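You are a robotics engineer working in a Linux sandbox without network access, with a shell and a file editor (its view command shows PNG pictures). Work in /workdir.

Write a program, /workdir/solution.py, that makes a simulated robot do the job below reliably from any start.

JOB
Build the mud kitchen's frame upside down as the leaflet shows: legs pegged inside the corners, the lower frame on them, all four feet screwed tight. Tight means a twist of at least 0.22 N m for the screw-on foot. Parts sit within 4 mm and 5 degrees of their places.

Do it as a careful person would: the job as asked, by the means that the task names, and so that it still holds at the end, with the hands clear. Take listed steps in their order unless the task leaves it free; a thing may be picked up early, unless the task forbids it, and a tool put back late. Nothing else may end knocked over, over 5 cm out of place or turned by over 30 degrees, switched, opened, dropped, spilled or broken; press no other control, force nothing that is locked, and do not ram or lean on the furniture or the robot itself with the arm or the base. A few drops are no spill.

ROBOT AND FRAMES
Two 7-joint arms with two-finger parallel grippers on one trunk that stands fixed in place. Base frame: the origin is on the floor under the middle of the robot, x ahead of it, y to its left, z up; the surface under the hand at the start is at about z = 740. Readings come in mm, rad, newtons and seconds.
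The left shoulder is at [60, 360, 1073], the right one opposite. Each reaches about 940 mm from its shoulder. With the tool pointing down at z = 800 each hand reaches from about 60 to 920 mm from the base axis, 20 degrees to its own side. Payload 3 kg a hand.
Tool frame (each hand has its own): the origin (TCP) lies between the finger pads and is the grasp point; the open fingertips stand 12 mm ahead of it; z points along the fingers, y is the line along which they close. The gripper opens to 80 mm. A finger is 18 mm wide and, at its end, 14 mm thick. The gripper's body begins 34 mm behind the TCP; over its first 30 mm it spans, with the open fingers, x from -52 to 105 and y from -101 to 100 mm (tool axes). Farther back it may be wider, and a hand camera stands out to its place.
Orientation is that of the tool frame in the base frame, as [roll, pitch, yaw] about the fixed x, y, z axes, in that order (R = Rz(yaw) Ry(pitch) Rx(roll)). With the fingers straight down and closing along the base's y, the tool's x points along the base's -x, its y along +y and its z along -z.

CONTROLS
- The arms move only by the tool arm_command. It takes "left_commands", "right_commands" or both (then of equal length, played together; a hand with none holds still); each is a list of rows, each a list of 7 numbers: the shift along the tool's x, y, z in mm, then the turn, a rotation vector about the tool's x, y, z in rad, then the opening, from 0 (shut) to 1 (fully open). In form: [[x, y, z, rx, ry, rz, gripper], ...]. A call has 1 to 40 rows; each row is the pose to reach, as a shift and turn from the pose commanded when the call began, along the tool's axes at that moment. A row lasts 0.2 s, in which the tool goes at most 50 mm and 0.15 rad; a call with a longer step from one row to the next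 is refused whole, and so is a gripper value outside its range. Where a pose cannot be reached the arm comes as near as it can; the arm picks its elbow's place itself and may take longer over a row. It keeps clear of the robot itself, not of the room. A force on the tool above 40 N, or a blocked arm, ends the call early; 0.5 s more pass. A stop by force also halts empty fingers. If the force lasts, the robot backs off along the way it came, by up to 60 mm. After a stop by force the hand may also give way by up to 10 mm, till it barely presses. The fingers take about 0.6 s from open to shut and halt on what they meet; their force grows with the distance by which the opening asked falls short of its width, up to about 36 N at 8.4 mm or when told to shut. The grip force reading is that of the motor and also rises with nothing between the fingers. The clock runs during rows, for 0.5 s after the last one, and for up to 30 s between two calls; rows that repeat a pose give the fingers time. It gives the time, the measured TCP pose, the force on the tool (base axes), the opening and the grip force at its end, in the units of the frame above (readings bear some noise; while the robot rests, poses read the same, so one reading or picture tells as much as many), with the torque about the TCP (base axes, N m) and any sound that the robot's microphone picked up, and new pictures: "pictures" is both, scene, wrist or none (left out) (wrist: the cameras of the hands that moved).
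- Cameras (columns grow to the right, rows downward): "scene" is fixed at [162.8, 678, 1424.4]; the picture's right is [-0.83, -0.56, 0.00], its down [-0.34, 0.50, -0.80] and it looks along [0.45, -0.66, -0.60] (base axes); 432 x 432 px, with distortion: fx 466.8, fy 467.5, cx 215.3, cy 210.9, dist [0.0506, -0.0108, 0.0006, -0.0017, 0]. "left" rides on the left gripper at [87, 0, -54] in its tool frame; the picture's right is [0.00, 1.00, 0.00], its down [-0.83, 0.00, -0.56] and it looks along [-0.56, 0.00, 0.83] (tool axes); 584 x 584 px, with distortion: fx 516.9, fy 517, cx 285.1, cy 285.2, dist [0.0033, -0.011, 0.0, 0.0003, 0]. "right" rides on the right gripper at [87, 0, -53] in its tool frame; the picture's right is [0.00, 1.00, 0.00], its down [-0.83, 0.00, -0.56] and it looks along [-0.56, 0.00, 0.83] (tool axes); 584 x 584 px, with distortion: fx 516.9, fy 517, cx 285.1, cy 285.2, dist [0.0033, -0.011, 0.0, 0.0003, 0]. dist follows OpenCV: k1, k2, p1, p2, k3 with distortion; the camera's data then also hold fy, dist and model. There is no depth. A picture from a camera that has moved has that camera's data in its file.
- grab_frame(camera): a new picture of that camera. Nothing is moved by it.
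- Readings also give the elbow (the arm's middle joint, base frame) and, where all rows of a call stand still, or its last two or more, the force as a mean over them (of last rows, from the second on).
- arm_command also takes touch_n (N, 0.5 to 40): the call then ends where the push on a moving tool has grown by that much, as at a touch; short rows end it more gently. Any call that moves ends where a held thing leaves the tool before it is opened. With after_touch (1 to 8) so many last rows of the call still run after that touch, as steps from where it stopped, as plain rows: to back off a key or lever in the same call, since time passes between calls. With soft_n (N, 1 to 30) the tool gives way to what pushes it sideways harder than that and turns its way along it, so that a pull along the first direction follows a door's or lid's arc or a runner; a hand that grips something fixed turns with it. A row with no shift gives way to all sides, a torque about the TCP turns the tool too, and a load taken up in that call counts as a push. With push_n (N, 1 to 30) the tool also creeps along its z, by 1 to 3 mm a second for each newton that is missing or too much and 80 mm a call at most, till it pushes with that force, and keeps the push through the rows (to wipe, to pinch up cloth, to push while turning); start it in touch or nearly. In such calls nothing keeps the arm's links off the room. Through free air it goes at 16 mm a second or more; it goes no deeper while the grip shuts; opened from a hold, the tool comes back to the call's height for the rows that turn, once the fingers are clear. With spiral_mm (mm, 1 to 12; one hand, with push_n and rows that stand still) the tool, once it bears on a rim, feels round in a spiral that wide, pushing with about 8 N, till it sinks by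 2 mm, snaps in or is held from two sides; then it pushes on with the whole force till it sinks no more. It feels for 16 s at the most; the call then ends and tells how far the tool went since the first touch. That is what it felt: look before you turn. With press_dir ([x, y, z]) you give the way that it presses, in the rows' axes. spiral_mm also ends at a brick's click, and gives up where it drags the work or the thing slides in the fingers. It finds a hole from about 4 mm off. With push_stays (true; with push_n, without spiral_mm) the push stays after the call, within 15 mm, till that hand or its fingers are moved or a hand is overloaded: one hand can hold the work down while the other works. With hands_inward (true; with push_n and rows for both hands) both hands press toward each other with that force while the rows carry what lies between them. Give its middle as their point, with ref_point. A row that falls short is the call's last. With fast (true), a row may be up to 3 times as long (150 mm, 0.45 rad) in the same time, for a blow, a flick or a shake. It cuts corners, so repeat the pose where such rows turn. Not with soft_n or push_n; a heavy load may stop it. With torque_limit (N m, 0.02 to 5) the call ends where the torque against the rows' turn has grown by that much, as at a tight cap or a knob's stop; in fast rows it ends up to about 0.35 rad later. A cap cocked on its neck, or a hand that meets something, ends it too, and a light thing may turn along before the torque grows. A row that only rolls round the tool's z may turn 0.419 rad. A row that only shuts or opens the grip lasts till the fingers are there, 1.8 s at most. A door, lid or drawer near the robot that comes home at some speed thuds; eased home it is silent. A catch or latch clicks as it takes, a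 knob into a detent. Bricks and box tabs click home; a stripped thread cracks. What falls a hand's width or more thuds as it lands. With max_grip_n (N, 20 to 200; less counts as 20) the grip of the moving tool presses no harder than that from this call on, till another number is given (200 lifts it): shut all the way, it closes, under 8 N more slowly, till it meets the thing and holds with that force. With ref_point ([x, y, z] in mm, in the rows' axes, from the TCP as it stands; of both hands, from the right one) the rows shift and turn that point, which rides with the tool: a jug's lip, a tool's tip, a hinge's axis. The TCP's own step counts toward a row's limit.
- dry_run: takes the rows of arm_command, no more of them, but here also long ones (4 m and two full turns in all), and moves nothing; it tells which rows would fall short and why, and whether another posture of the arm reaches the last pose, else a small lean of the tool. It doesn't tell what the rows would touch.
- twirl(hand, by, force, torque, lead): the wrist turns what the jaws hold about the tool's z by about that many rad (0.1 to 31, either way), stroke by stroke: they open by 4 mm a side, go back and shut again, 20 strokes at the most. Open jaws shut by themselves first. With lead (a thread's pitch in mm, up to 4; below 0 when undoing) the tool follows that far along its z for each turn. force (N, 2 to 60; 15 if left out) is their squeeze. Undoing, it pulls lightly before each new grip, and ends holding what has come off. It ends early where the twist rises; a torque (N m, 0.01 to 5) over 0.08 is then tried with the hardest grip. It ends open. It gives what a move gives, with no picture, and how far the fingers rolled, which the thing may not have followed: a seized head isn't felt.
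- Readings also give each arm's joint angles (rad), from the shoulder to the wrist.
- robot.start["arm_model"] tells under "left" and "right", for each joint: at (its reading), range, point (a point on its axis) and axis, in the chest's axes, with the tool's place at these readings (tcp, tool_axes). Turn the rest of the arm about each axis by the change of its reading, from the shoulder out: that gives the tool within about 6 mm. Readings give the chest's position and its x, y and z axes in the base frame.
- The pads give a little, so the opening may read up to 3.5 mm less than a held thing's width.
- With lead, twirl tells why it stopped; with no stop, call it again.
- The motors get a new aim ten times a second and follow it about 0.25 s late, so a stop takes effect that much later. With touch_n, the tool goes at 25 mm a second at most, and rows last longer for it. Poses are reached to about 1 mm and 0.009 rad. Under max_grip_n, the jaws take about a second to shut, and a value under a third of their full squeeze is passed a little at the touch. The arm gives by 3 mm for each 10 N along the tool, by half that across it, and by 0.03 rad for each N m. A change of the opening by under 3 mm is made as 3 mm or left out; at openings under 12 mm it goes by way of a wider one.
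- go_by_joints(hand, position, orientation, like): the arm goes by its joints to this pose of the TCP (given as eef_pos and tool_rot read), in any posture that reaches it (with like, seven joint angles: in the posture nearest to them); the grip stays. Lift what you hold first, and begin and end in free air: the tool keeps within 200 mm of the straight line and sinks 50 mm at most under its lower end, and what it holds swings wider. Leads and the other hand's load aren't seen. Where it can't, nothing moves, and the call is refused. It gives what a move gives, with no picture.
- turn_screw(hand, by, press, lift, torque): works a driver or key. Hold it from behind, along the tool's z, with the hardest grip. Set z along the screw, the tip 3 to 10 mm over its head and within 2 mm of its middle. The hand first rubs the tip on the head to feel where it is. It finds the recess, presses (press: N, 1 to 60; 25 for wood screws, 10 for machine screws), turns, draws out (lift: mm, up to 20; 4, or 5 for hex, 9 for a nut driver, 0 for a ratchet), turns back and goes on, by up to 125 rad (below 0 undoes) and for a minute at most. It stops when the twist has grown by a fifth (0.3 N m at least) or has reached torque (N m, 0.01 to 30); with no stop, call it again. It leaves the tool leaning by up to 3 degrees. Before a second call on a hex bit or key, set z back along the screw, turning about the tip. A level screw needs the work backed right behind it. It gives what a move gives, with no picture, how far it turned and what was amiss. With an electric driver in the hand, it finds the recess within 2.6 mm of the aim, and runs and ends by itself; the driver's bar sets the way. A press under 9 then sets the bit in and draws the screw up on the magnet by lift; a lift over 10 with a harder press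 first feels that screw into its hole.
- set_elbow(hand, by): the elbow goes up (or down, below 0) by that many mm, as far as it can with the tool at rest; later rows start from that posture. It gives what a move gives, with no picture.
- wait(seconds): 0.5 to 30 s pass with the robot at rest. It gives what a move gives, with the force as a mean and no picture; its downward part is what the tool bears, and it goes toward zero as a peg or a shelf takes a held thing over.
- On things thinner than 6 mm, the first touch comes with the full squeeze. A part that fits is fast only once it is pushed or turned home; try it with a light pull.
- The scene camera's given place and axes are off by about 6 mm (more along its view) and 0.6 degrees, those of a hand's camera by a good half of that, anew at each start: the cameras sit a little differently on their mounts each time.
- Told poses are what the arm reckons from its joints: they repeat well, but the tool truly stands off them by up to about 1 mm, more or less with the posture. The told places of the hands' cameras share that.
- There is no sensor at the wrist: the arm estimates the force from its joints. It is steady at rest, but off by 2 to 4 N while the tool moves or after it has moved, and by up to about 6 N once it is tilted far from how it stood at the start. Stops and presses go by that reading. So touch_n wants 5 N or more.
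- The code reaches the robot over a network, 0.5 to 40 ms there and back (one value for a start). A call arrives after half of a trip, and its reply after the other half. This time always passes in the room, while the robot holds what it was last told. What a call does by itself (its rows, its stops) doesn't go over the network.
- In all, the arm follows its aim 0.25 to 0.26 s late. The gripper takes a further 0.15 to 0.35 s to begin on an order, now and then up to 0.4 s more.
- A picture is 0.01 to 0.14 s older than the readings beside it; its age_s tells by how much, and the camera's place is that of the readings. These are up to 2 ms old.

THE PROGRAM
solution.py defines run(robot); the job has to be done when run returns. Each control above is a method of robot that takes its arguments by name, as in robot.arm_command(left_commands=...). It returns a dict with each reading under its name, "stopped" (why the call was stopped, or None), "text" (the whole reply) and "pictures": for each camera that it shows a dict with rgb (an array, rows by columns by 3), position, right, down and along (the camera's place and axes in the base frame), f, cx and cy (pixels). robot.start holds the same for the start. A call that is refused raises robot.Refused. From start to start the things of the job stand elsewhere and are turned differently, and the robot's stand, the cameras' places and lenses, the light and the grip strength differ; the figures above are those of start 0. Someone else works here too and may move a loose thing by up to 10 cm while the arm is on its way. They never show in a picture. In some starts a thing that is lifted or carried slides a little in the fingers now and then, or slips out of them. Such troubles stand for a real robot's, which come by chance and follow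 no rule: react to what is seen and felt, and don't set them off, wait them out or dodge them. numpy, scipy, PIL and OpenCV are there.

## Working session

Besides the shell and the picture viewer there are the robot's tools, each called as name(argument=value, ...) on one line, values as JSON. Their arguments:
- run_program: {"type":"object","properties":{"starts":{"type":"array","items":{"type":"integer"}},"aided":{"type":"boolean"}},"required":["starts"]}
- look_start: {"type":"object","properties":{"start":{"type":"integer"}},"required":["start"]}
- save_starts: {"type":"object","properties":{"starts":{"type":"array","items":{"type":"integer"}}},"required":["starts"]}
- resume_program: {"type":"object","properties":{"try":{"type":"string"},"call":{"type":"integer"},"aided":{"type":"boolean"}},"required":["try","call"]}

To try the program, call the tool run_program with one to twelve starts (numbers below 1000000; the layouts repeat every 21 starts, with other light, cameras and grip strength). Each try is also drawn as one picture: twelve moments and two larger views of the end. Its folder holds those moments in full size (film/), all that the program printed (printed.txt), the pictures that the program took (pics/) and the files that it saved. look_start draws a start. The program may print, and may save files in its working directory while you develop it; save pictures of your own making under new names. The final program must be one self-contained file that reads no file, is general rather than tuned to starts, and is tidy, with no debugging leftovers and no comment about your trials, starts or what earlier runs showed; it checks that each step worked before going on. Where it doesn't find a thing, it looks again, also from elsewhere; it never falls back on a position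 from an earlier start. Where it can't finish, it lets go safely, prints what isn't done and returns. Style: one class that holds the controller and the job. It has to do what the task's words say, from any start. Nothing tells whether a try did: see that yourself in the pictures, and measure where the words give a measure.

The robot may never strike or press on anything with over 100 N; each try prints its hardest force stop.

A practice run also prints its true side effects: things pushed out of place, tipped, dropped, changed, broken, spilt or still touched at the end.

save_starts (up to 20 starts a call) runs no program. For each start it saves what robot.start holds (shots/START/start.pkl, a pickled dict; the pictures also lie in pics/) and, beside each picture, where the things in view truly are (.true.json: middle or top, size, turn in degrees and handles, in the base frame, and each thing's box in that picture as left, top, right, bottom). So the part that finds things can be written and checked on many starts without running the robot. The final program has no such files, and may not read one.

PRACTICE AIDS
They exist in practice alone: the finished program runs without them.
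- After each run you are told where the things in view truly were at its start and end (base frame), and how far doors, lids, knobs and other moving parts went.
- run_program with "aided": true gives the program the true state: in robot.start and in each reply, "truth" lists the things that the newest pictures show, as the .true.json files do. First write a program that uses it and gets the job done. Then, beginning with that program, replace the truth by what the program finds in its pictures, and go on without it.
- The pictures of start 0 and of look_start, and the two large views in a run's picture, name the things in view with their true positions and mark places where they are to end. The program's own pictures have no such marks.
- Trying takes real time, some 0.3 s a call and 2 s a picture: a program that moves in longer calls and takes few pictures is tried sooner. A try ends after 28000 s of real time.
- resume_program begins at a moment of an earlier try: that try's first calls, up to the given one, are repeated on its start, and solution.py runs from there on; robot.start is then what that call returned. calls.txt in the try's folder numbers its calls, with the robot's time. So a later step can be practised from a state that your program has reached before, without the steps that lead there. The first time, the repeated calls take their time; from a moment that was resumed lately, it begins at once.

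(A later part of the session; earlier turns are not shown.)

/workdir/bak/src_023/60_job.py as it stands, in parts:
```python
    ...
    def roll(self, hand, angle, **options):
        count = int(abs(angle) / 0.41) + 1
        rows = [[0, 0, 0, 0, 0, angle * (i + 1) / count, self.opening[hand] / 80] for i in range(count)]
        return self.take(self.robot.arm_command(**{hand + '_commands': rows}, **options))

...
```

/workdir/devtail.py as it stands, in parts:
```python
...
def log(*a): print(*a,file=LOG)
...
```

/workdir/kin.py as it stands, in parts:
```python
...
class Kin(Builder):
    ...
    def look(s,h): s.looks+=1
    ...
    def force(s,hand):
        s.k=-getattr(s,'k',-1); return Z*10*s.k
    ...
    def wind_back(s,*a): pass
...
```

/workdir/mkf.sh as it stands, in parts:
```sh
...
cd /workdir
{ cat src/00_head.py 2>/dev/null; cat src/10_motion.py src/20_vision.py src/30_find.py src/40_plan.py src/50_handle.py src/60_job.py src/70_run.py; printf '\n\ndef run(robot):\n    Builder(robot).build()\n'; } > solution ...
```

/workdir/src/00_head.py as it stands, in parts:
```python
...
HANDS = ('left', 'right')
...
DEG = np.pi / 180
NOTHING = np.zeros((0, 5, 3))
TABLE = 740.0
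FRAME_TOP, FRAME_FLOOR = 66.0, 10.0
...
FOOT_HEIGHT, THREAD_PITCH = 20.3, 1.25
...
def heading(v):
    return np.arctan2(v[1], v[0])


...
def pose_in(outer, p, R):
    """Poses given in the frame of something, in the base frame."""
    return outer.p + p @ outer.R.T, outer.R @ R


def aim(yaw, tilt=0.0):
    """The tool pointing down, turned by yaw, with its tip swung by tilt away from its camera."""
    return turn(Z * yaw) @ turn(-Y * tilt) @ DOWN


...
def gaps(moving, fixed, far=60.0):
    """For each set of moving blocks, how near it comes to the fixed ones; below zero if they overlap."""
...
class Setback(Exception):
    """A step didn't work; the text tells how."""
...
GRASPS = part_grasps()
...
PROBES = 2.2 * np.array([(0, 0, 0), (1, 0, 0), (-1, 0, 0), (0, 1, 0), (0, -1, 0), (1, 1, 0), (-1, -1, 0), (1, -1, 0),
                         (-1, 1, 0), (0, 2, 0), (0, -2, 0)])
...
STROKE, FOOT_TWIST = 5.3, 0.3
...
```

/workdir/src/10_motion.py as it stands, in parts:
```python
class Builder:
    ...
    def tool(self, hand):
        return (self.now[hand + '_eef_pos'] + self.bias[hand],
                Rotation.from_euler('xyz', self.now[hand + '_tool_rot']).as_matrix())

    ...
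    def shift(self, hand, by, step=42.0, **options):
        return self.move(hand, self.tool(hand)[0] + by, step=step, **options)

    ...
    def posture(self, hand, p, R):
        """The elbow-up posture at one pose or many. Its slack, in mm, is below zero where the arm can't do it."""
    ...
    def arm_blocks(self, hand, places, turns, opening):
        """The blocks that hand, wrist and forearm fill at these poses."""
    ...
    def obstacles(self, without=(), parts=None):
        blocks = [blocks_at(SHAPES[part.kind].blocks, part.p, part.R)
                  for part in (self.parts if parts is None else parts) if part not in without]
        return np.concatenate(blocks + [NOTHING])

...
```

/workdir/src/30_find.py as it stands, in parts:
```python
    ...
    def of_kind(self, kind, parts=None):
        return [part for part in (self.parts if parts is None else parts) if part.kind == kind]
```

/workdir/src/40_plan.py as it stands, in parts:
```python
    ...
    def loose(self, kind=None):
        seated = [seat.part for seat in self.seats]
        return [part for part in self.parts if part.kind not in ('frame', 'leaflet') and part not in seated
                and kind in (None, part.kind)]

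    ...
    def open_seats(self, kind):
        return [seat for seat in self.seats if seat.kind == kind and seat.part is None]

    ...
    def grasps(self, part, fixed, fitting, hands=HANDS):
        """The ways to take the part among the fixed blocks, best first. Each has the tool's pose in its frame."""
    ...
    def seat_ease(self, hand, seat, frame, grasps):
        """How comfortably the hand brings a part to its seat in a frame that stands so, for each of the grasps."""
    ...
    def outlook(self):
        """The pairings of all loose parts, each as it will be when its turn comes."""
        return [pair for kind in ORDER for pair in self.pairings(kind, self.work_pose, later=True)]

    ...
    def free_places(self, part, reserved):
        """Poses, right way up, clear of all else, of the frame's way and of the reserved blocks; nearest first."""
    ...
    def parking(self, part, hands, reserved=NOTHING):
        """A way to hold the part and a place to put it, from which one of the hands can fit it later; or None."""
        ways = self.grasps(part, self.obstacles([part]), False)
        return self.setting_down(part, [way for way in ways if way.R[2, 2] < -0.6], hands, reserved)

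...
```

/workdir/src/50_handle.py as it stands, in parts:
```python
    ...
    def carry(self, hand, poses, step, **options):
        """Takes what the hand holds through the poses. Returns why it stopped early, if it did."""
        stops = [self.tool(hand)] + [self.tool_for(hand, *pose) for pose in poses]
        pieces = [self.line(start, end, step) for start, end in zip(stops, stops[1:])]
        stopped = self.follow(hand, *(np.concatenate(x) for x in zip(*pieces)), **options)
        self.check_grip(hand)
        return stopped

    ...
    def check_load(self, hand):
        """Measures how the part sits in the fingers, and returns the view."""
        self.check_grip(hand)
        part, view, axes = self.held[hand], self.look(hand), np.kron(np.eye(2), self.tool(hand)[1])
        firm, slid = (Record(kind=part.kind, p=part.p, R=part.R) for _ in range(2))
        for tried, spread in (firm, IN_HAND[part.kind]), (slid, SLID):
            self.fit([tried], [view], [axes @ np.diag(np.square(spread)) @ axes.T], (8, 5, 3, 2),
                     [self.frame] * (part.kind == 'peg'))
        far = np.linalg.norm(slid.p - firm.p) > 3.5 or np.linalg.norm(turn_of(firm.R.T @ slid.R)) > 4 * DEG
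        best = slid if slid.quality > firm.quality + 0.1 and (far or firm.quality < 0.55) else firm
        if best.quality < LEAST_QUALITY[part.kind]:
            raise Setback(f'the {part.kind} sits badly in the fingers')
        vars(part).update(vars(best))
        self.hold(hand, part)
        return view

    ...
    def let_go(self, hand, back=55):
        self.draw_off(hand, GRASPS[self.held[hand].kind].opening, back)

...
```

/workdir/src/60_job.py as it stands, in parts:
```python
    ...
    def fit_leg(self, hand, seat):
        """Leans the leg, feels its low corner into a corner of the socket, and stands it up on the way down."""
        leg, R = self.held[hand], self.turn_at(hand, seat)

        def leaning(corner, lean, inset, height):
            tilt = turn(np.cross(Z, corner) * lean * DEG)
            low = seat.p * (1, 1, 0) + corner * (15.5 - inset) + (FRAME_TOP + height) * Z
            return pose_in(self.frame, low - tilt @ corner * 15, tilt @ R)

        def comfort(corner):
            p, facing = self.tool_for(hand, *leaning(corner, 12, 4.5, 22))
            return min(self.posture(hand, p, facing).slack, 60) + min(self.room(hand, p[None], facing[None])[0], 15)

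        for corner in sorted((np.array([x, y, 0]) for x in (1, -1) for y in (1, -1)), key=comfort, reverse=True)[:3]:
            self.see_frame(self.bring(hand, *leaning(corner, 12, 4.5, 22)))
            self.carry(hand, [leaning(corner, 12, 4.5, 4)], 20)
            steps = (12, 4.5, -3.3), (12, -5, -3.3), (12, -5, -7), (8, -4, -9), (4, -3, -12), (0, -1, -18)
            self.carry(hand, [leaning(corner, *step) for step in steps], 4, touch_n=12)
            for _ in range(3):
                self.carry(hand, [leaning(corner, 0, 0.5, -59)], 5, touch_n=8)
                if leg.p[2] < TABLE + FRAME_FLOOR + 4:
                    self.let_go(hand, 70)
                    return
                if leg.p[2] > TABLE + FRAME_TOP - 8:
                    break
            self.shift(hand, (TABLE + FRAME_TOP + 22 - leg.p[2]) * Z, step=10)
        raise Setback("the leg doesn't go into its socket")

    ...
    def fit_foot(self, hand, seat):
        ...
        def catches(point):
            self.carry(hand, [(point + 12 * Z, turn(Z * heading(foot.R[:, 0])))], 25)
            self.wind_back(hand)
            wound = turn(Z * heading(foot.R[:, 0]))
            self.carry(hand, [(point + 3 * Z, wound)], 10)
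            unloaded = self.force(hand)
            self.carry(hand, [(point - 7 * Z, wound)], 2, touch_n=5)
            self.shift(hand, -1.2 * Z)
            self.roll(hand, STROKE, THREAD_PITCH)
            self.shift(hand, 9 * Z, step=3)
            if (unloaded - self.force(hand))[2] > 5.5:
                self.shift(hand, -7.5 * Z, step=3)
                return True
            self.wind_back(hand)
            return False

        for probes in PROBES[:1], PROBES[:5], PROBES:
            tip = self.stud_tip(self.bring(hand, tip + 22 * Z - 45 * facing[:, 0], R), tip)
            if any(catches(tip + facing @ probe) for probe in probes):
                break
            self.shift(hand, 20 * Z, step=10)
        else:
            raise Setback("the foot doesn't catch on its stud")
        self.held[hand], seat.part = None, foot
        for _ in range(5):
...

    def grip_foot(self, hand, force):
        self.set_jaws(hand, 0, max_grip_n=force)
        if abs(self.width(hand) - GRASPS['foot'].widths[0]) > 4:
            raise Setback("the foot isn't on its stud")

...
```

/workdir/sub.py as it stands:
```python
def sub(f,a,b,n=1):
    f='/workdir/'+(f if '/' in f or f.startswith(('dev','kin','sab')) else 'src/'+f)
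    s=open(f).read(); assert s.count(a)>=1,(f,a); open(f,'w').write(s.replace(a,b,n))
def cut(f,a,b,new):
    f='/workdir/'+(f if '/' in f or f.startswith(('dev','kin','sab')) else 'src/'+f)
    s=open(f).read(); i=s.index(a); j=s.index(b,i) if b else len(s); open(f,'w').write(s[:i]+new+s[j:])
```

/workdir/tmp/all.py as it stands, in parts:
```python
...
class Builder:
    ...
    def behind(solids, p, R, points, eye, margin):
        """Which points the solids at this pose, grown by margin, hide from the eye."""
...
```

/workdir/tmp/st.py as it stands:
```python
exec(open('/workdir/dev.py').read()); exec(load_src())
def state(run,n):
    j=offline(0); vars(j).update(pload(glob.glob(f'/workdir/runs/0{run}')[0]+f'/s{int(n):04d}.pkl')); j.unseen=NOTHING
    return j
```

```bash
cd /workdir; python3 - <<'E'
from sub import *
cut('60_job.py',"            self.carry(hand, [leaning(corner, *step) for step in steps], 4, touch_n=12)\n","        raise Setback(\"the leg doesn't go into",
'''            stopped = self.carry(hand, [leaning(corner, *step) for step in steps], 4, touch_n=12)
            for _ in range(3):
                if stopped:
                    straighten(corner)
                stopped = self.carry(hand, [leaning(corner, 0, 0.5, -59)], 5, touch_n=8)
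                if leg.p[2] < TABLE + FRAME_FLOOR + 4:
                    self.let_go(hand, 70)
                    return
                if leg.p[2] > TABLE + FRAME_TOP - 8:
                    break
            straighten(corner)
            self.shift(hand, (TABLE + FRAME_TOP + 22 - leg.p[2]) * Z, step=10)
''')
sub('60_job.py','''        for corner in sorted((np.array([x, y, 0])''','''        def straighten(corner):
            self.check_load(hand)
            self.carry(hand, [leaning(corner, 0, 0.5, leg.p[2] - TABLE - FRAME_TOP + 1)], 4, touch_n=12)

        for corner in sorted((np.array([x, y, 0])''')
sub('50_handle.py',"[self.frame] * (part.kind == 'peg'))","[self.frame] * (part.kind in ('peg', 'leg')))")
cut('60_job.py',"            self.carry(hand, [(point - 7 * Z, wound)], 2, touch_n=5)\n","        for probes in PROBES[:1]",
'''            self.carry(hand, [(point - 12 * Z, wound)], 2, touch_n=5)
            self.shift(hand, -1.2 * Z)
            self.roll(hand, STROKE, THREAD_PITCH)
            if self.resists_pull(hand, unloaded):
                return True
            self.wind_back(hand)
            return False

''')
sub('60_job.py','''    def grip_foot(self''','''    def resists_pull(self, hand, unloaded):
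        """Pulls lightly upward, and tells whether what the hand holds stays behind. If so, it eases off again."""
        low = self.tool(hand)[0][2]
        for pull in (9, 3, 3, 3):
            self.shift(hand, pull * Z, step=3)
            if (unloaded - self.force(hand))[2] > 6:
                self.shift(hand, -7.5 * Z, step=3)
                return True
            if self.tool(hand)[0][2] > low + 10:
                break
        return False

    def grip_foot(self''')
E
sed -n '/STATE 750/,$p' runs/040_start64/log.txt | grep -v "^ #\|    fit\|   T " | cut -c1-200 | head -80; cat runs/040_start64/printed.txt | head -30; grep -n "STATE\|SETBACK\|PLAN\|PICK" runs/040_start64/log.txt | tail -60 | cut -c1-160
```

```text
setback: the short rail sits badly in the fingers
setback: no foot can be taken
setback: no foot can be taken
setback: no foot can be taken
setback: no foot can be taken
setback: no foot can be taken
setback: no foot can be taken
not done: 1 of 4 for 'foot'
seated 15 clock 1564 real 2540
536:PICK peg left [570.92 210.96 750.62] tilt 20 ease 30
564:STATE 336
577:STATE 342
578:PICK peg right [568.31 297.62 750.6 ] tilt 20 ease 30
606:STATE 360
619:STATE 366
620:PICK peg left [575.15 389.43 750.7 ] tilt 14 ease 9
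649:STATE 385
662:STATE 391
668:PICK long rail right [ 701.13 -444.2   748.96] tilt 0 ease 30
706:STATE 421
712:STATE 423
717:PICK long rail left [839.74 417.48 748.98] tilt 0 ease 30
754:STATE 451
760:STATE 453
764:PICK short rail left [569.28 539.49 748.96] tilt 0 ease 30
804:STATE 483
810:STATE 485
811:PLAN short rail [ 666.06 -321.88  748.85] DRAG [ 612.44 -276.88  748.85]
825:STATE 496
826:PLAN short rail [ 611.63 -279.77  748.77] PARK [ 630. -450.  749.]
827:PICK short rail right [ 611.63 -279.77  748.77] tilt 15 ease 12
850:STATE 511
855:PICK short rail right [ 630.29 -449.81  748.99] tilt 0 ease 30
884:SETBACK 531 the short rail sits badly in the fingers fit_next>fit_rail>bring>check_load
885:STATE 531
936:STATE 574
937:PLAN short rail [ 630.78 -449.26  748.69] PARK [ 630. -450.  749.]
938:PICK short rail right [ 630.78 -449.26  748.69] tilt 3 ease 30
961:STATE 589
965:PICK short rail right [ 628.91 -449.25  749.01] tilt 0 ease 30
1013:STATE 625
1019:STATE 627
1020:PICK foot left [687.36 345.18 740.18] tilt 0 ease 30
1067:STATE 667
1100:STATE 686
1101:PICK foot left [640.58 253.36 740.23] tilt 0 ease 30
1147:STATE 725
1180:STATE 744
1181:PICK foot right [ 812.   -449.65  740.01] tilt 0 ease 30
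1229:STATE 785
1274:STATE 810
1275:SETBACK 810 no foot can be taken fit_next
1276:STATE 810
1312:STATE 844
1313:SETBACK 844 no foot can be taken fit_next
1314:STATE 844
1348:STATE 876
1349:SETBACK 876 no foot can be taken fit_next
1350:STATE 876
1384:STATE 908
1385:SETBACK 908 no foot can be taken fit_next
1386:STATE 908
1420:STATE 940
1421:SETBACK 940 no foot can be taken fit_next
1422:STATE 940
1457:STATE 973
1458:SETBACK 973 no foot can be taken fit_next
1459:STATE 973
1460:STATE 973
```

```bash
cd /workdir; diff -r bak/src_040 src; grep -n "LOOSE\|PLAN\|PICK" runs/040_start64/log.txt | cut -c1-160 | head -90; sed -n '878,885p' runs/040_start64/log.txt | cut -c1-200
```

```text
diff -r bak/src_040/50_handle.py src/50_handle.py
125c125
<                      [self.frame] * (part.kind == 'peg'))
---
>                      [self.frame] * (part.kind in ('peg', 'leg')))
diff -r bak/src_040/60_job.py src/60_job.py
39a40,43
>         def straighten(corner):
>             self.check_load(hand)
>             self.carry(hand, [leaning(corner, 0, 0.5, leg.p[2] - TABLE - FRAME_TOP + 1)], 4, touch_n=12)
> 
44c48
<             self.carry(hand, [leaning(corner, *step) for step in steps], 4, touch_n=12)
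---
>             stopped = self.carry(hand, [leaning(corner, *step) for step in steps], 4, touch_n=12)
46c50,52
<                 self.carry(hand, [leaning(corner, 0, 0.5, -59)], 5, touch_n=8)
---
>                 if stopped:
>                     straighten(corner)
>                 stopped = self.carry(hand, [leaning(corner, 0, 0.5, -59)], 5, touch_n=8)
51a58
>             straighten(corner)
155c162
<             self.carry(hand, [(point - 7 * Z, wound)], 2, touch_n=5)
---
>             self.carry(hand, [(point - 12 * Z, wound)], 2, touch_n=5)
158,160c165
<             self.shift(hand, 9 * Z, step=3)
<             if (unloaded - self.force(hand))[2] > 5.5:
<                 self.shift(hand, -7.5 * Z, step=3)
---
>             if self.resists_pull(hand, unloaded):
178a184,195
> 
>     def resists_pull(self, hand, unloaded):
>         """Pulls lightly upward, and tells whether what the hand holds stays behind. If so, it eases off again."""
>         low = self.tool(hand)[0][2]
>         for pull in (9, 3, 3, 3):
>             self.shift(hand, pull * Z, step=3)
>             if (unloaded - self.force(hand))[2] > 6:
>                 self.shift(hand, -7.5 * Z, step=3)
>                 return True
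>             if self.tool(hand)[0][2] > low + 10:
>                 break
>         return False
35:   LOOSE long rail [ 701.13 -444.2   748.96] up [ 0. -0.  1.] q0.88
36:   LOOSE long rail [942.4  415.03 748.91] up [ 0. -0.  1.] q0.90
37:   LOOSE leg [716.39 276.78 740.05] up [ 0. -0.  1.] q0.89
38:   LOOSE leg [ 783.95 -270.17  740.  ] up [-0. -0.  1.] q0.87
39:   LOOSE leg [688.07 146.35 739.91] up [ 0. -0.  1.] q0.86
40:   LOOSE leg [ 757.98 -196.82  739.9 ] up [0. 0. 1.] q0.84
41:   LOOSE short rail [ 666.06 -321.88  748.85] up [0. 0. 1.] q0.96
42:   LOOSE short rail [842.9  170.21 749.02] up [-0.  0.  1.] q0.91
43:   LOOSE peg [ 555.17 -224.15  750.7 ] up [0. 0. 1.] q0.78
44:   LOOSE peg [ 656.4  -252.92  750.71] up [0. 0. 1.] q0.80
45:   LOOSE foot [ 836.53 -190.56  740.  ] up [-0.  0.  1.] q0.91
46:   LOOSE foot [ 521.14 -109.44  740.07] up [-0.  0.  1.] q0.93
47:   LOOSE foot [688.27 345.39 740.14] up [ 0. -0.  1.] q0.95
48:   LOOSE foot [641.69 253.58 740.19] up [ 0. -0.  1.] q0.94
49:   LOOSE peg [583.96 263.3  750.69] up [0. 0. 1.] q0.83
50:   LOOSE peg [575.15 389.43 750.7 ] up [ 0. -0.  1.] q0.82
66:PLAN leg [ 783.95 -270.17  740.  ] PARK [ 780. -510.  740.]
67:PICK leg right [ 783.95 -270.17  740.  ] tilt 0 ease 29
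91:PLAN leg [688.07 146.35 739.91] PARK [720. 450. 740.]
92:PICK leg left [688.07 146.35 739.91] tilt 0 ease 30
117:PLAN leg [ 757.98 -196.82  739.9 ] PARK [ 690. -540.  740.]
118:PICK leg right [ 757.98 -196.82  739.9 ] tilt 0 ease 30
143:PLAN peg [ 555.17 -224.15  750.7 ] PARK [ 570.   -420.    750.62]
144:PICK peg right [ 555.17 -224.15  750.7 ] tilt 0 ease 30
168:PLAN foot [ 836.53 -190.56  740.  ] PARK [ 690. -390.  740.]
169:PICK foot right [ 836.53 -190.56  740.  ] tilt 15 ease 9
193:PLAN peg [583.96 263.3  750.69] PARK [570.   210.   750.62]
194:PICK peg left [583.96 263.3  750.69] tilt 0 ease 1
219:PLAN peg [ 656.4  -252.92  750.71] PARK [570.   300.   750.62]
220:PICK peg right [ 656.4  -252.92  750.71] tilt 20 ease 9
245:PLAN foot [ 521.14 -109.44  740.07] PARK [ 810. -450.  740.]
246:PICK foot right [ 521.14 -109.44  740.07] tilt 15 ease 19
270:PLAN leg [716.39 276.78 740.05] PARK [630. 480. 740.]
271:PICK leg left [716.39 276.78 740.05] tilt 0 ease 30
296:PLAN long rail [942.4  415.03 748.91] PARK [840. 420. 749.]
297:PICK long rail left [942.4  415.03 748.91] tilt 15 ease 30
321:PLAN frame [750.94 -11.9  739.81] PARK [680. -60. 740.]
322:PICK frame left [750.94 -11.9  739.81] tilt 15 ease 30
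346:PLAN short rail [842.9  170.21 749.02] PARK [570. 540. 749.]
347:PICK short rail left [842.9  170.21 749.02] tilt 15 ease 29
372:PICK leg right [ 779.5  -510.97  739.98] tilt 0 ease 27
403:PICK leg left [719.93 450.17 739.99] tilt 0 ease 27
433:PICK leg right [ 689.48 -540.76  740.01] tilt 0 ease 30
463:PICK leg left [628.96 480.15 739.99] tilt 0 ease 30
493:PICK peg right [ 571.82 -420.51  750.62] tilt 14 ease 30
536:PICK peg left [570.92 210.96 750.62] tilt 20 ease 30
578:PICK peg right [568.31 297.62 750.6 ] tilt 20 ease 30
620:PICK peg left [575.15 389.43 750.7 ] tilt 14 ease 9
668:PICK long rail right [ 701.13 -444.2   748.96] tilt 0 ease 30
717:PICK long rail left [839.74 417.48 748.98] tilt 0 ease 30
764:PICK short rail left [569.28 539.49 748.96] tilt 0 ease 30
811:PLAN short rail [ 666.06 -321.88  748.85] DRAG [ 612.44 -276.88  748.85]
826:PLAN short rail [ 611.63 -279.77  748.77] PARK [ 630. -450.  749.]
827:PICK short rail right [ 611.63 -279.77  748.77] tilt 15 ease 12
855:PICK short rail right [ 630.29 -449.81  748.99] tilt 0 ease 30
931:   LOOSE foot [ 691.4  -387.86  739.97] up [ 0. -0.  1.] q0.65
932:   LOOSE foot [687.36 345.18 740.18] up [ 0. -0.  1.] q0.77
933:   LOOSE foot [640.58 253.36 740.23] up [ 0. -0.  1.] q0.81
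934:   LOOSE short rail [ 630.78 -449.26  748.69] up [-0.01  0.05  1.  ] q0.67
935:   LOOSE foot [ 812.   -449.65  740.01] up [0. 0. 1.] q0.62
937:PLAN short rail [ 630.78 -449.26  748.69] PARK [ 630. -450.  749.]
938:PICK short rail right [ 630.78 -449.26  748.69] tilt 3 ease 30
965:PICK short rail right [ 628.91 -449.25  749.01] tilt 0 ease 30
1020:PICK foot left [687.36 345.18 740.18] tilt 0 ease 30
1101:PICK foot left [640.58 253.36 740.23] tilt 0 ease 30
1181:PICK foot right [ 812.   -449.65  740.01] tilt 0 ease 30
1311:   LOOSE foot [ 690.53 -388.85  739.97] up [ 0. -0.  1.] q0.90
1347:   LOOSE foot [ 690.65 -388.76  739.95] up [ 0. -0.  1.] q0.91
1383:   LOOSE foot [ 690.11 -389.46  739.95] up [ 0. -0.  1.] q0.65
1419:   LOOSE foot [ 690.73 -388.77  739.96] up [ 0. -0.  1.] q0.77
1456:   LOOSE foot [ 690.58 -388.93  739.97] up [ 0. -0.  1.] q0.85
    fit short rail [ 707.89 -207.27  955.7 ] d[-1.66 -0.41 -2.  ] r[-1.25  4.57 -0.18] q0.37 n47
 #529 760s fit_rail<fit_next r n3 p[682.3, -215.0, 988.5] F[0.8, -1.4, -1.1] w29.5 q[ 1.   0.5 -0.8  1.8  0.4  1.  -0.3]    
 #530 762s go<bring r n1 p[669.9, -248.3, 980.6] F[0.5, -1.8, -0.8] w29.5 q[ 1.   0.4 -0.9  2.   0.4  0.8 -0.3]    
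 #531 look r check_load<bring<fit_rail
    fit short rail [ 695.58 -241.43  976.34] d[-0.24 -0.96 -0.14] r[-0.03  0.39 -0.42] q0.23 n38
    fit short rail [ 695.29 -242.08  973.97] d[-0.52 -1.61 -2.51] r[-0.37  2.2  -0.85] q0.23 n40
SETBACK 531 the short rail sits badly in the fingers fit_next>fit_rail>bring>check_load
STATE 531
```

View /workdir/runs/040_start64/film.png

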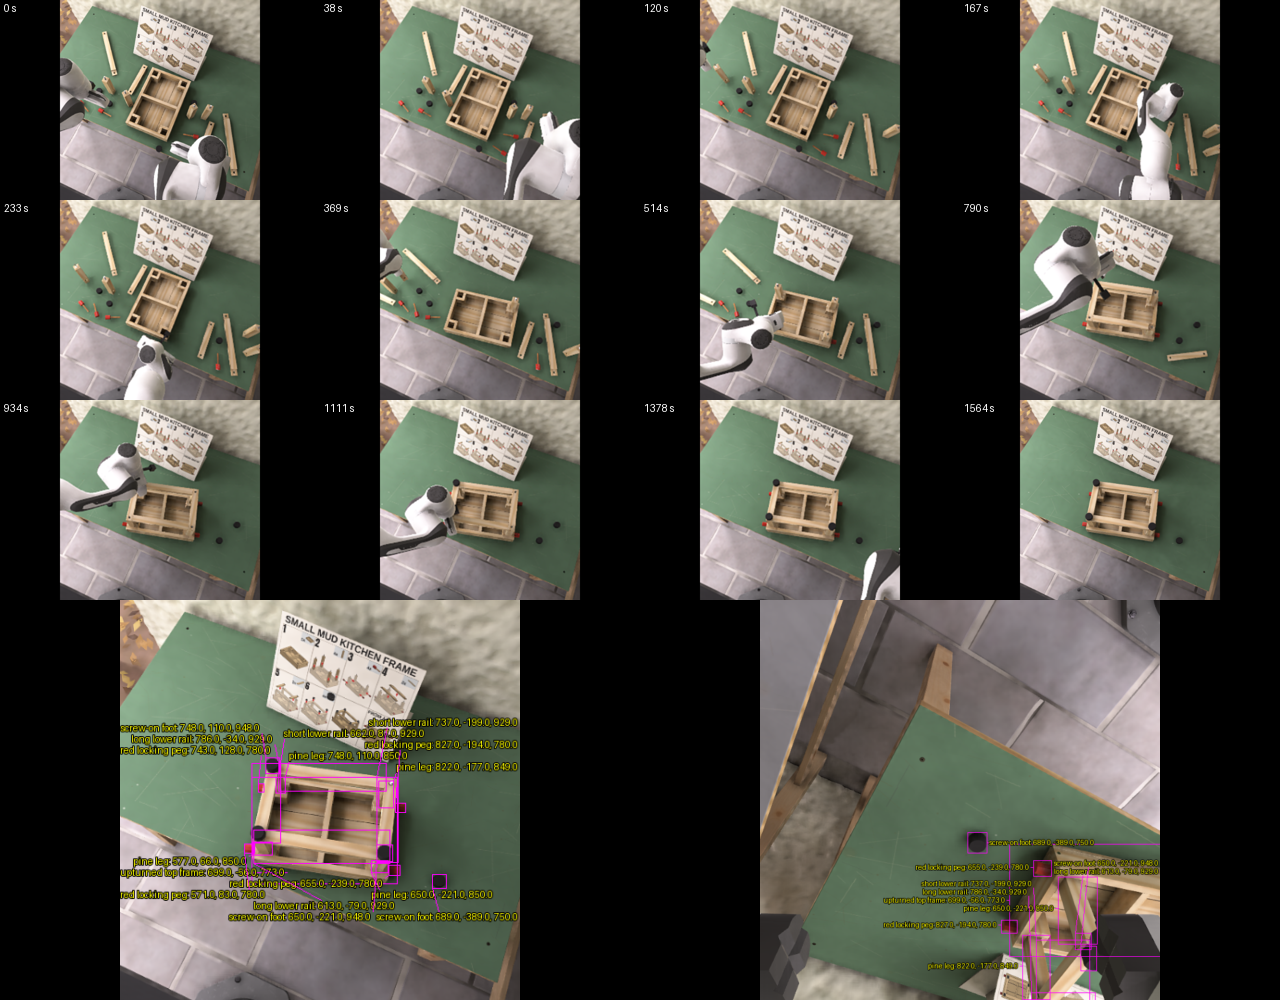

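```bash
cd /workdir; grep -n "fit frame" runs/040_start64/log.txt | awk 'NR%4==1' | cut -c1-140 | head -40; cat > tmp/a1.py <<'E'
exec(open('/workdir/tmp/st.py').read())
j=state('40_start64',810)
print(j.frame.p,np.degrees(heading(j.frame.R[:,0])))
lf=j.of_kind('leaflet')[0]; print('leaflet',lf.p,np.degrees(heading(lf.R[:,0])))
fit=np.flatnonzero(GRASPS['foot'].fits)
for seat in j.open_seats('foot'):
    print(pose_in(j.frame,seat.p,seat.R)[0])
    for h in HANDS:
        print(h,j.seat_ease(h,seat,j.frame,fit).round())
        p=pose_in(j.frame,seat.p+15.5*Z,seat.R)[0]
        for yaw in range(0,360,45):
            R=aim(yaw*DEG)
            for b in (0,45,70):
                bl=j.arm_blocks(h,(p+b*Z)[None],R[None],50)
                print('  ',yaw,b,'%.0f'%j.posture(h,p+b*Z,R).slack,'%.0f'%gaps(bl,j.obstacles(parts=[lf]))[0],end=' |')
            print()
E
python3 tmp/a1.py
```

```text
325:    fit frame [749.99 -11.75 739.77] d[-0.95  0.15 -0.04] r[ 0.02 -0.01  0.27] q0.64 n94
337:    fit frame [679.63 -59.82 771.66] d[-0.01  0.07 -0.14] r[ 0.05 -0.42  0.01] q1.00 n18
420:    fit frame [678.79 -60.49 739.95] d[-0.56 -0.74 -0.01] r[-0.    0.    0.09] q1.00 n70
480:    fit frame [678.5  -60.54 739.8 ] d[-0.61 -1.26 -0.01] r[-0.    0.   -0.07] q0.92 n77
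529:    fit frame [679.52 -55.5  739.78] d[-0.06  1.22 -0.01] r[ 0.    0.   -0.46] q0.89 n89
595:    fit frame [677.85 -58.76 739.71] d[-1.37 -1.81 -0.04] r[ 0.01 -0.    0.5 ] q0.76 n67
645:    fit frame [680.57 -60.19 739.72] d[ 0.56 -3.61  0.01] r[ 0.    0.   -0.03] q1.00 n7
716:    fit frame [679.38 -61.18 739.69] d[-0.5  -3.18  0.02] r[-0.   -0.   -0.25] q0.66 n154
853:    fit frame [677.96 -61.71 739.66] d[-0.57 -1.94 -0.  ] r[ 0.   -0.    1.42] q0.24 n65
1097:    fit frame [698.02 -56.23 739.96] d[-0.75  0.1  -0.  ] r[-0.    0.   -0.31] q0.79 n54
[701.32 -53.42 739.93] -75.79146926860875
leaflet [1079.16   60.65  740.19] -4.8551739799313305
[ 823.48 -175.78  937.9 ]
left [-148. -148. -148. -148. -148. -148. -148. -148. -148. -148. -148. -148. -148. -148. -148. -148. -148. -148. -148. -148. -148. -148. -148. -148.]
   0 0 -138 60 |   0 45 -144 60 |   0 70 -148 60 |
   45 0 -138 60 |   45 45 -144 60 |   45 70 -148 60 |
   90 0 -138 60 |   90 45 -144 60 |   90 70 -148 60 |
   135 0 -138 60 |   135 45 -144 60 |   135 70 -148 60 |
   180 0 -138 60 |   180 45 -144 60 |   180 70 -148 60 |
   225 0 -138 60 |   225 45 -144 60 |   225 70 -148 60 |
   270 0 -138 60 |   270 45 -144 60 |   270 70 -148 60 |
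   315 0 -138 60 |   315 45 -144 60 |   315 70 -148 60 |
right [-3. -3. -3. -3. -3. -3. -3. -3. -3. -3. -3. -3. -3. -3. -3. -3. -3. -3. -3. -3. -3. -3. -3. -3.]
   0 0 8 60 |   0 45 1 60 |   0 70 -4 60 |
   45 0 8 60 |   45 45 1 60 |   45 70 -4 60 |
   90 0 8 60 |   90 45 1 60 |   90 70 -4 60 |
   135 0 8 60 |   135 45 1 60 |   135 70 -4 60 |
   180 0 8 60 |   180 45 1 60 |   180 70 -4 60 |
   225 0 -49 60 |   225 45 -49 60 |   225 70 -49 60 |
   270 0 8 60 |   270 45 1 60 |   270 70 -4 60 |
   315 0 8 60 |   315 45 1 60 |   315 70 -4 60 |
```

```bash
cd /workdir; sed -n '810,935p' runs/040_start64/log.txt | cut -c1-190 | grep -v "survey\|go_home"; grep -n "fit frame" runs/040_start64/log.txt | sed -n '30,50p' | cut -c1-140
```

```text
STATE 485
PLAN short rail [ 666.06 -321.88  748.85] DRAG [ 612.44 -276.88  748.85]
 #487 710s go<hover r n11 p[595.2, -373.0, 871.4] F[0.8, -0.3, 0.1] w0.0 q[ 0.2  0.3 -0.3  2.3  0.6  0.5 -1.6]    
 #488 look r hover<drag<relocate
    fit short rail [ 667.41 -319.71  748.86] d[1.35 2.17 0.01] r[ 0.01 -0.01  0.21] q0.70 n198
 #489 711s go<drag r n3 p[620.6, -330.9, 802.6] F[1.0, -0.3, 0.5] w0.0 q[ 0.2  0.5 -0.1  2.2  0.8  0.4 -1.7]    
 #490 712s drag<relocate r n2 p[622.7, -325.4, 779.8] F[1.1, -1.3, 1.5] w0.0 q[ 0.2  0.6 -0.1  2.2  0.8  0.4 -1.7]    
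 #491 713s drag<relocate r n5 p[624.2, -322.8, 772.6] F[-0.2, -0.8, 2.3] w0.0 q[ 0.2  0.6 -0.1  2.2  0.8  0.4 -1.7] {'touch_n': 6}  STOP row 5 (right hand): F changed by as much as was asked
 #492 716s drag<relocate r n12 p[571.3, -281.7, 772.5] F[4.1, -3.1, 7.5] w0.0 q[ 0.2  0.5 -0.   2.3  0.9  0.2 -1.7] {'push_n': 10}   
 #493 717s set_jaws<draw_off r n1 p[571.3, -281.7, 772.5] F[3.8, -3.1, 8.1] w0.0 q[ 0.2  0.5 -0.   2.3  0.9  0.2 -1.7]    
 #494 718s draw_off<drag r n3 p[562.5, -291.6, 815.9] F[-0.1, -1.9, -0.1] w0.0 q[ 0.3  0.4 -0.1  2.4  0.8  0.3 -1.6]    
 #495 719s go<hover r n2 p[543.5, -327.9, 872.6] F[0.5, -0.9, 0.1] w0.0 q[ 0.2  0.2 -0.2  2.5  0.6  0.4 -1.6]    
 #496 look r hover<drag<relocate
    fit short rail [ 611.63 -279.77  748.77] d[-0.81 -2.88 -0.08] r[-0.01  0.02  0.05] q0.86 n202
STATE 496
PLAN short rail [ 611.63 -279.77  748.77] PARK [ 630. -450.  749.]
PICK short rail right [ 611.63 -279.77  748.77] tilt 15 ease 12
 #497 725s go<hover r n26 p[544.6, -281.7, 870.1] F[-0.6, -0.6, 1.4] w42.0 q[ 0.3  0.2 -0.2  2.6 -0.1  0.1 -2.9]    
 #498 look r hover<pick<pick
    fit short rail [ 610.8  -278.78  748.78] d[-0.83  0.98  0.01] r[ 0.    0.   -0.39] q0.98 n80
 #499 726s go<pick r n2 p[539.7, -280.7, 795.7] F[-0.1, -0.8, 0.1] w42.0 q[ 0.3  0.4 -0.1  2.6 -0.  -0.1 -2.9]    
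 #500 727s pick<pick r n1 p[543.1, -280.7, 777.1] F[-0.1, -0.6, -0.2] w42.0 q[ 0.3  0.5 -0.1  2.5 -0.  -0.1 -2.9]    
 #501 728s pick<pick r n3 p[548.8, -281.2, 757.1] F[1.7, -0.8, 0.2] w42.0 q[ 0.3  0.5 -0.1  2.5 -0.1 -0.1 -2.9] {'touch_n': 12}   
 #502 730s set_jaws<pick r n1 p[548.7, -281.1, 757.1] F[1.6, -1.1, 0.2] w29.5 q[ 0.3  0.5 -0.1  2.5 -0.1 -0.1 -2.9] {'max_grip_n': 200}   
 #503 731s pick<pick r n3 p[548.3, -281.5, 787.7] F[1.2, -0.4, -5.7] w29.7 q[ 0.3  0.4 -0.1  2.5 -0.1 -0.1 -2.9]    
 #504 look r check_load<pick<pick
    fit short rail [ 610.29 -277.15  778.93] d[-0.06  2.08 -0.02] r[-0.39  0.13  1.88] q0.51 n18
    fit short rail [ 610.24 -277.72  775.16] d[-0.11  1.51 -3.79] r[-0.12 -2.21  2.11] q0.68 n23
 #505 735s go<bring r n17 p[598.5, -398.8, 794.8] F[0.5, -1.1, 2.1] w29.5 q[ 0.2  0.5 -0.3  2.3 -0.3  0.2 -1.8]    
 #506 look r check_load<bring<relocate
    fit short rail [ 631.69 -449.67  780.7 ] d[ 0.71  0.43 -0.  ] r[-0.07  0.    0.18] q0.50 n17
    fit short rail [ 628.16 -447.5   766.67] d[ -2.82   2.6  -14.03] r[12.66  7.74 -1.83] q1.00 n36
PUT [ 630. -450.  749.]
 #507 738s put_down<put_down r n9 p[596.3, -396.6, 760.7] F[0.0, -0.6, 0.0] w29.3 q[ 0.7  0.7 -0.7  2.3 -0.4  0.  -1.5] {'touch_n': 10}   
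 #508 739s set_jaws<draw_off r n1 p[596.6, -397.0, 760.5] F[0.0, -0.4, 0.1] w42.2 q[ 0.7  0.7 -0.7  2.3 -0.4  0.  -1.5]    
 #509 740s draw_off<let_go r n3 p[583.5, -375.9, 809.0] F[0.1, -1.2, -0.8] w42.2 q[ 0.8  0.6 -0.8  2.4 -0.4  0.1 -1.6]    
 #510 741s go<hover r n2 p[581.1, -372.1, 870.3] F[-0.2, -0.6, -1.1] w42.2 q[ 1.   0.4 -0.9  2.4 -0.5  0.3 -1.6]    
 #511 look r hover<put_down<put_down
    fit short rail [ 630.29 -449.81  748.99] d[ 0.29  0.19 -0.01] r[-0.  -0.  -0.5] q1.00 n90
STATE 511
 #512 743s look_at<fit_next r n8 p[713.0, -251.7, 1135.2] F[0.5, -0.8, -0.3] w42.2 q[ 0.8  0.4 -0.7  1.5  0.1  1.3 -1.7]    
 #513 look r look_at<fit_next<next_step
    fit frame [677.96 -61.71 739.66] d[-0.57 -1.94 -0.  ] r[ 0.   -0.    1.42] q0.24 n65
    fit frame [672.77 -63.03 739.63] d[-5.76 -3.25 -0.02] r[-0.   -0.    5.64] q0.52 n144
PICK short rail right [ 630.29 -449.81  748.99] tilt 0 ease 30
 #514 745s go<hover r n9 p[656.1, -494.3, 864.0] F[-0.4, -0.5, 0.5] w42.2 q[ 0.3  0.6 -0.6  2.   0.4  0.7 -2.6]    
 #515 look r hover<pick<pick
    fit short rail [ 629.23 -449.04  748.99] d[-1.06  0.77  0.  ] r[-0.02 -0.01 -0.06] q0.98 n153
 #516 746s go<pick r n2 p[643.0, -474.5, 796.1] F[1.4, -0.8, 0.6] w42.2 q[ 0.3  0.7 -0.5  2.   0.5  0.6 -2.7]    
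 #517 747s pick<pick r n2 p[642.3, -473.2, 776.1] F[0.0, -1.1, 0.8] w42.2 q[ 0.3  0.7 -0.5  2.   0.6  0.6 -2.7]    
 #518 748s pick<pick r n3 p[643.4, -473.0, 755.5] F[0.8, -0.9, 0.9] w42.2 q[ 0.3  0.7 -0.4  2.   0.6  0.6 -2.7] {'touch_n': 12}   
 #519 750s set_jaws<pick r n1 p[643.2, -473.2, 755.3] F[0.7, -1.0, 1.0] w29.5 q[ 0.3  0.7 -0.4  2.   0.6  0.6 -2.7] {'max_grip_n': 200}   
 #520 751s pick<pick r n3 p[642.7, -473.0, 787.3] F[0.8, -2.3, -1.9] w29.5 q[ 0.3  0.7 -0.5  2.   0.6  0.6 -2.7]    
 #521 look r check_load<pick<pick
    fit short rail [ 629.74 -448.54  780.77] d[ 1.01  0.3  -0.22] r[0.64 0.38 0.32] q0.67 n54
    fit short rail [ 629.78 -448.54  779.96] d[ 1.04  0.3  -1.04] r[0.17 0.05 0.3 ] q0.60 n52
 #522 756s go<bring r n21 p[667.3, -248.4, 980.9] F[0.8, -1.8, -1.2] w29.5 q[ 1.   0.4 -0.9  1.9  0.4  0.9 -0.3]    
 #523 look r check_load<bring<fit_rail
    fit short rail [ 694.48 -240.68  975.46] d[-0.09  0.45 -0.12] r[ 0.02 -0.11 -0.11] q0.77 n55
    fit short rail [ 694.5  -240.68  974.81] d[-0.07  0.44 -0.77] r[-0.33  0.29 -0.11] q0.70 n53
    stud [ 623.66 -228.67  948.72] [0. 0. 0.]
 #524 756s carry<fit_rail r n2 p[682.1, -214.7, 971.2] F[0.1, -2.5, -0.2] w29.5 q[ 1.   0.5 -0.8  1.9  0.5  0.9 -0.3]    
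 #525 757s carry<engages r n1 p[682.2, -213.9, 965.0] F[1.5, -0.9, 3.7] w29.5 q[ 1.   0.5 -0.8  1.9  0.5  0.9 -0.3]    
 #526 758s engages<fit_rail r n1 p[682.6, -214.6, 965.2] F[1.0, -0.4, 5.4] w29.5 q[ 1.   0.5 -0.8  1.9  0.5  0.9 -0.3]    
 #527 759s engages<fit_rail r n5 p[682.3, -214.3, 963.2] F[1.5, -0.4, -0.1] w29.5 q[ 1.   0.5 -0.8  1.9  0.5  0.9 -0.3] {'touch_n': 6}  STOP row 3 (right hand): F changed by as much as was a
 #528 look r check_load<engages<fit_rail
    fit short rail [ 708.01 -206.54  957.74] d[-1.53  0.32  0.04] r[-0.71  2.9   0.35] q0.30 n36
    fit short rail [ 707.89 -207.27  955.7 ] d[-1.66 -0.41 -2.  ] r[-1.25  4.57 -0.18] q0.37 n47
 #529 760s fit_rail<fit_next r n3 p[682.3, -215.0, 988.5] F[0.8, -1.4, -1.1] w29.5 q[ 1.   0.5 -0.8  1.8  0.4  1.  -0.3]    
 #530 762s go<bring r n1 p[669.9, -248.3, 980.6] F[0.5, -1.8, -0.8] w29.5 q[ 1.   0.4 -0.9  2.   0.4  0.8 -0.3]    
 #531 look r check_load<bring<fit_rail
    fit short rail [ 695.58 -241.43  976.34] d[-0.24 -0.96 -0.14] r[-0.03  0.39 -0.42] q0.23 n38
    fit short rail [ 695.29 -242.08  973.97] d[-0.52 -1.61 -2.51] r[-0.37  2.2  -0.85] q0.23 n40
SETBACK 531 the short rail sits badly in the fingers fit_next>fit_rail>bring>check_load
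STATE 531
 #532 764s free_hands<build r n5 p[669.7, -248.6, 1015.5] F[0.3, -0.2, 0.0] w29.5 q[ 1.   0.3 -0.9  1.9  0.3  0.9 -0.3]    
 #533 769s free_hands<build r n22 p[642.2, -472.0, 784.1] F[1.6, -1.0, -0.5] w29.5 q[ 0.3  0.7 -0.5  2.   0.6  0.6 -2.7]    
PUT [ 629.23 -449.04  748.99]
 #534 771s put_down<put_down r n8 p[642.9, -472.9, 756.0] F[-0.4, -1.7, 3.1] w29.5 q[ 0.3  0.8 -0.5  1.9  0.6  0.6 -2.7] {'touch_n': 10}   
 #535 772s set_jaws<draw_off r n1 p[641.9, -472.9, 753.8] F[1.1, -1.3, 1.1] w42.5 q[ 0.3  0.8 -0.5  2.   0.6  0.6 -2.7]    
 #536 773s draw_off<let_go r n3 p[643.3, -474.7, 808.7] F[-0.2, -0.9, -0.8] w42.5 q[ 0.3  0.7 -0.6  2.   0.6  0.7 -2.7]    
 #537 774s go<hover r n2 p[659.5, -499.2, 865.3] F[-0.3, -0.7, 0.1] w42.5 q[ 0.3  0.6 -0.6  1.9  0.5  0.8 -2.6]    
 #538 look r hover<put_down<put_down
    fit short rail [ 630.31 -448.92  748.97] d[ 1.08  0.12 -0.03] r[ 0.    0.   -0.35] q0.65 n139
 #539 775s set_jaws<free_hands r n1 p[659.4, -499.4, 865.2] F[-0.7, -0.7, 0.4] w54.3 q[ 0.3  0.6 -0.6  1.9  0.5  0.8 -2.6]    
 #540 776s free_hands<build r n3 p[660.3, -501.3, 905.2] F[-0.3, -1.0, -2.5] w54.3 q[ 0.4  0.5 -0.6  1.9  0.4  0.9 -2.6]    
 #541 778s free_hands<build r n4 p[659.7, -499.7, 1039.8] F[0.3, -1.3, -0.3] w54.3 q[ 0.5  0.3 -0.8  1.8  0.2  1.1 -2.5]    
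   LOOSE foot [ 691.4  -387.86  739.97] up [ 0. -0.  1.] q0.65
   LOOSE foot [687.36 345.18 740.18] up [ 0. -0.  1.] q0.77
   LOOSE foot [640.58 253.36 740.23] up [ 0. -0.  1.] q0.81
   LOOSE short rail [ 630.78 -449.26  748.69] up [-0.01  0.05  1.  ] q0.67
   LOOSE foot [ 812.   -449.65  740.01] up [0. 0. 1.] q0.62
757:    fit frame [677.22 -58.26 739.69] d[-2.16  2.92 -0.01] r[0.   0.   0.04] q0.83 n139
763:    fit frame [679.38 -60.   739.7 ] d[ 2.16 -1.74  0.01] r[-0.   -0.    0.02] q0.90 n255
807:    fit frame [678.53 -59.77 739.66] d[-0.85  0.23 -0.05] r[-0.    0.01 -0.06] q0.98 n215
853:    fit frame [677.96 -61.71 739.66] d[-0.57 -1.94 -0.  ] r[ 0.   -0.    1.42] q0.24 n65
854:    fit frame [672.77 -63.03 739.63] d[-5.76 -3.25 -0.02] r[-0.   -0.    5.64] q0.52 n144
964:    fit frame [698.76 -55.77 739.99] d[-0.75 -0.36 -0.04] r[0.   0.   0.02] q0.95 n164
1016:    fit frame [698.76 -56.33 739.96] d[-0.   -0.56 -0.02] r[-0.    0.    0.32] q0.73 n135
1097:    fit frame [698.02 -56.23 739.96] d[-0.75  0.1  -0.  ] r[-0.    0.   -0.31] q0.79 n54
1177:    fit frame [697.21 -54.27 739.95] d[-0.81  1.95 -0.01] r[-0.   -0.   -0.08] q0.73 n117
1271:    fit frame [701.32 -53.42 739.93] d[ 4.11  0.86 -0.02] r[-0.   -0.   -0.25] q0.99 n118
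```

```bash
cd /workdir; cat > tmp/c3.py <<'E'
import re,glob,numpy as np
pat=re.compile(r'    fit frame \[(.*?)\] d\[(.*?)\] r\[(.*?)\] q([\d.]+) n(\d+)')
f=lambda s:np.array(s.split(),float)
tot=0
for d in sorted(glob.glob('/workdir/runs/028*')+glob.glob('/workdir/runs/030*')+glob.glob('/workdir/runs/040*')):
    if d.endswith(('40_start63','40_start59','40_start65')): continue
    L=open(d+'/log.txt').read().split('\n'); look=''
    for i,l in enumerate(L):
        if ' look ' in l: look=l
        if (m:=pat.match(l)) and not pat.match(L[i-1]):
            tot+=1
            if (n:=pat.match(L[i+1])) and f(m[1])[2]<745:
                print(d[-11:],look[:50].ljust(50),'| d%.1f r%.1f q%s n%s'%(np.linalg.norm(f(m[2])),f(m[3])[2],m[4],m[5]),'| d%.1f r%.1f q%s n%s'%(np.linalg.norm(f(n[2])),f(n[3])[2],n[4],n[5]), L[i+2][:40] if 'SETB' in L[i+2] else '')
print(tot)
E
python3 tmp/c3.py; grep -n "REHEARSE" runs/040_start64/log.txt | head -30
```

```text
030_start54  #197 look r look_at<inspect<inspect               | d1.8 r0.1 q0.55 n197 | d1.8 r0.1 q0.54 n187 
040_start64  #513 look r look_at<fit_next<next_step            | d2.0 r1.4 q0.24 n65 | d6.6 r5.6 q0.52 n144 
040_start69  #123 look r check_load<bring<fit_leg              | d0.0 r0.0 q0.00 n0 | d0.0 r0.0 q0.00 n0 SETBACK 123 the frame isn't where it was
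836
52:REHEARSE [660. -40. 740.] 53
53:REHEARSE [620. -40. 740.] 52
54:REHEARSE [680. -80. 740.] 60
55:REHEARSE [640. -60. 740.] 57
56:REHEARSE [620. -80. 740.] 52
57:REHEARSE [680. -60. 740.] 37
58:REHEARSE [ 620. -120.  740.] 58
59:REHEARSE [ 640. -100.  740.] 57
60:REHEARSE [ 620. -160.  740.] 230
61:REHEARSE [ 680. -100.  740.] 47
62:REHEARSE [ 660. -120.  740.] 77
63:REHEARSE [ 680. -140.  740.] 158
64:REHEARSE [ 640. -140.  740.] 169
```

```bash
cd /workdir; grep -n "STATE" runs/040_start64/log.txt | head -30 | tr '\n' ' '; cat > tmp/a2.py <<'E'
exec(open('/workdir/tmp/st.py').read())
import sys
for n in sys.argv[1:]:
    j=state('40_start64',n)
    r=[p for p in j.loose('short rail') if p.p[1]<0][0]
    pair=[p for p in j.outlook() if p.part is r][0]
    ways=j.grasps(r,j.obstacles([r]),False)
    print(n,'legs',len(j.open_seats('leg')),'pegs',len(j.open_seats('peg')),r.p,np.degrees(heading(r.R[:,0])),'way',bool(pair.way),pair.hands,'ways',len(ways),[round(w.ease) for w in ways[:5]],'places',len(j.free_places(r,NOTHING)[0]),'park',bool(j.parking(r,pair.hands)),bool(j.parking(r,None)))
E

```

```text
51:STATE 34 65:STATE 34 90:STATE 49 116:STATE 65 142:STATE 81 167:STATE 96 192:STATE 111 218:STATE 127 244:STATE 143 269:STATE 158 295:STATE 174 320:STATE 189 345:STATE 204 371:STATE 220 396:STATE 237 402:STATE 239 426:STATE 255 432:STATE 257 456:STATE 273 462:STATE 275 486:STATE 291 492:STATE 293 522:STATE 312 535:STATE 318 564:STATE 336 577:STATE 342 606:STATE 360 619:STATE 366 649:STATE 385 662:STATE 391 
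```

```bash
cd /workdir; python3 tmp/a2.py 34 174 189 204 220 239 257 275 293 318 342 366 391
```

```text
34 legs 4 pegs 4 [ 666.06 -321.88  748.85] 1.0752182823050025 way False ['right'] ways 37 [30, 30, 30, 30, 30] places 500 park True True
174 legs 4 pegs 4 [ 666.06 -321.88  748.85] 1.0752182823050025 way False ['right'] ways 51 [30, 30, 30, 30, 30] places 270 park False True
189 legs 4 pegs 4 [ 666.06 -321.88  748.85] 1.0752182823050025 way False ['right'] ways 51 [30, 30, 30, 30, 30] places 138 park False True
204 legs 4 pegs 4 [ 666.06 -321.88  748.85] 1.0752182823050025 way False ['right'] ways 0 [] places 140 park False False
220 legs 4 pegs 4 [ 666.06 -321.88  748.85] 1.0752182823050025 way False ['right'] ways 0 [] places 150 park False False
239 legs 3 pegs 4 [ 666.06 -321.88  748.85] 1.0752182823050025 way False ['right'] ways 0 [] places 160 park False False
257 legs 2 pegs 4 [ 666.06 -321.88  748.85] 1.0752182823050025 way False ['right'] ways 0 [] places 222 park False False
275 legs 1 pegs 4 [ 666.06 -321.88  748.85] 1.0752182823050025 way False ['right'] ways 0 [] places 232 park False False
293 legs 0 pegs 4 [ 666.06 -321.88  748.85] 1.0752182823050025 way False ['right'] ways 0 [] places 276 park False False
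318 legs 0 pegs 3 [ 666.06 -321.88  748.85] 1.0752182823050025 way False ['right'] ways 0 [] places 270 park False False
342 legs 0 pegs 2 [ 666.06 -321.88  748.85] 1.0752182823050025 way False ['right'] ways 0 [] places 276 park False False
366 legs 0 pegs 1 [ 666.06 -321.88  748.85] 1.0752182823050025 way False ['right'] ways 0 [] places 280 park False False
391 legs 0 pegs 0 [ 666.06 -321.88  748.85] 1.0752182823050025 way False ['right'] ways 0 [] places 288 park False False
```

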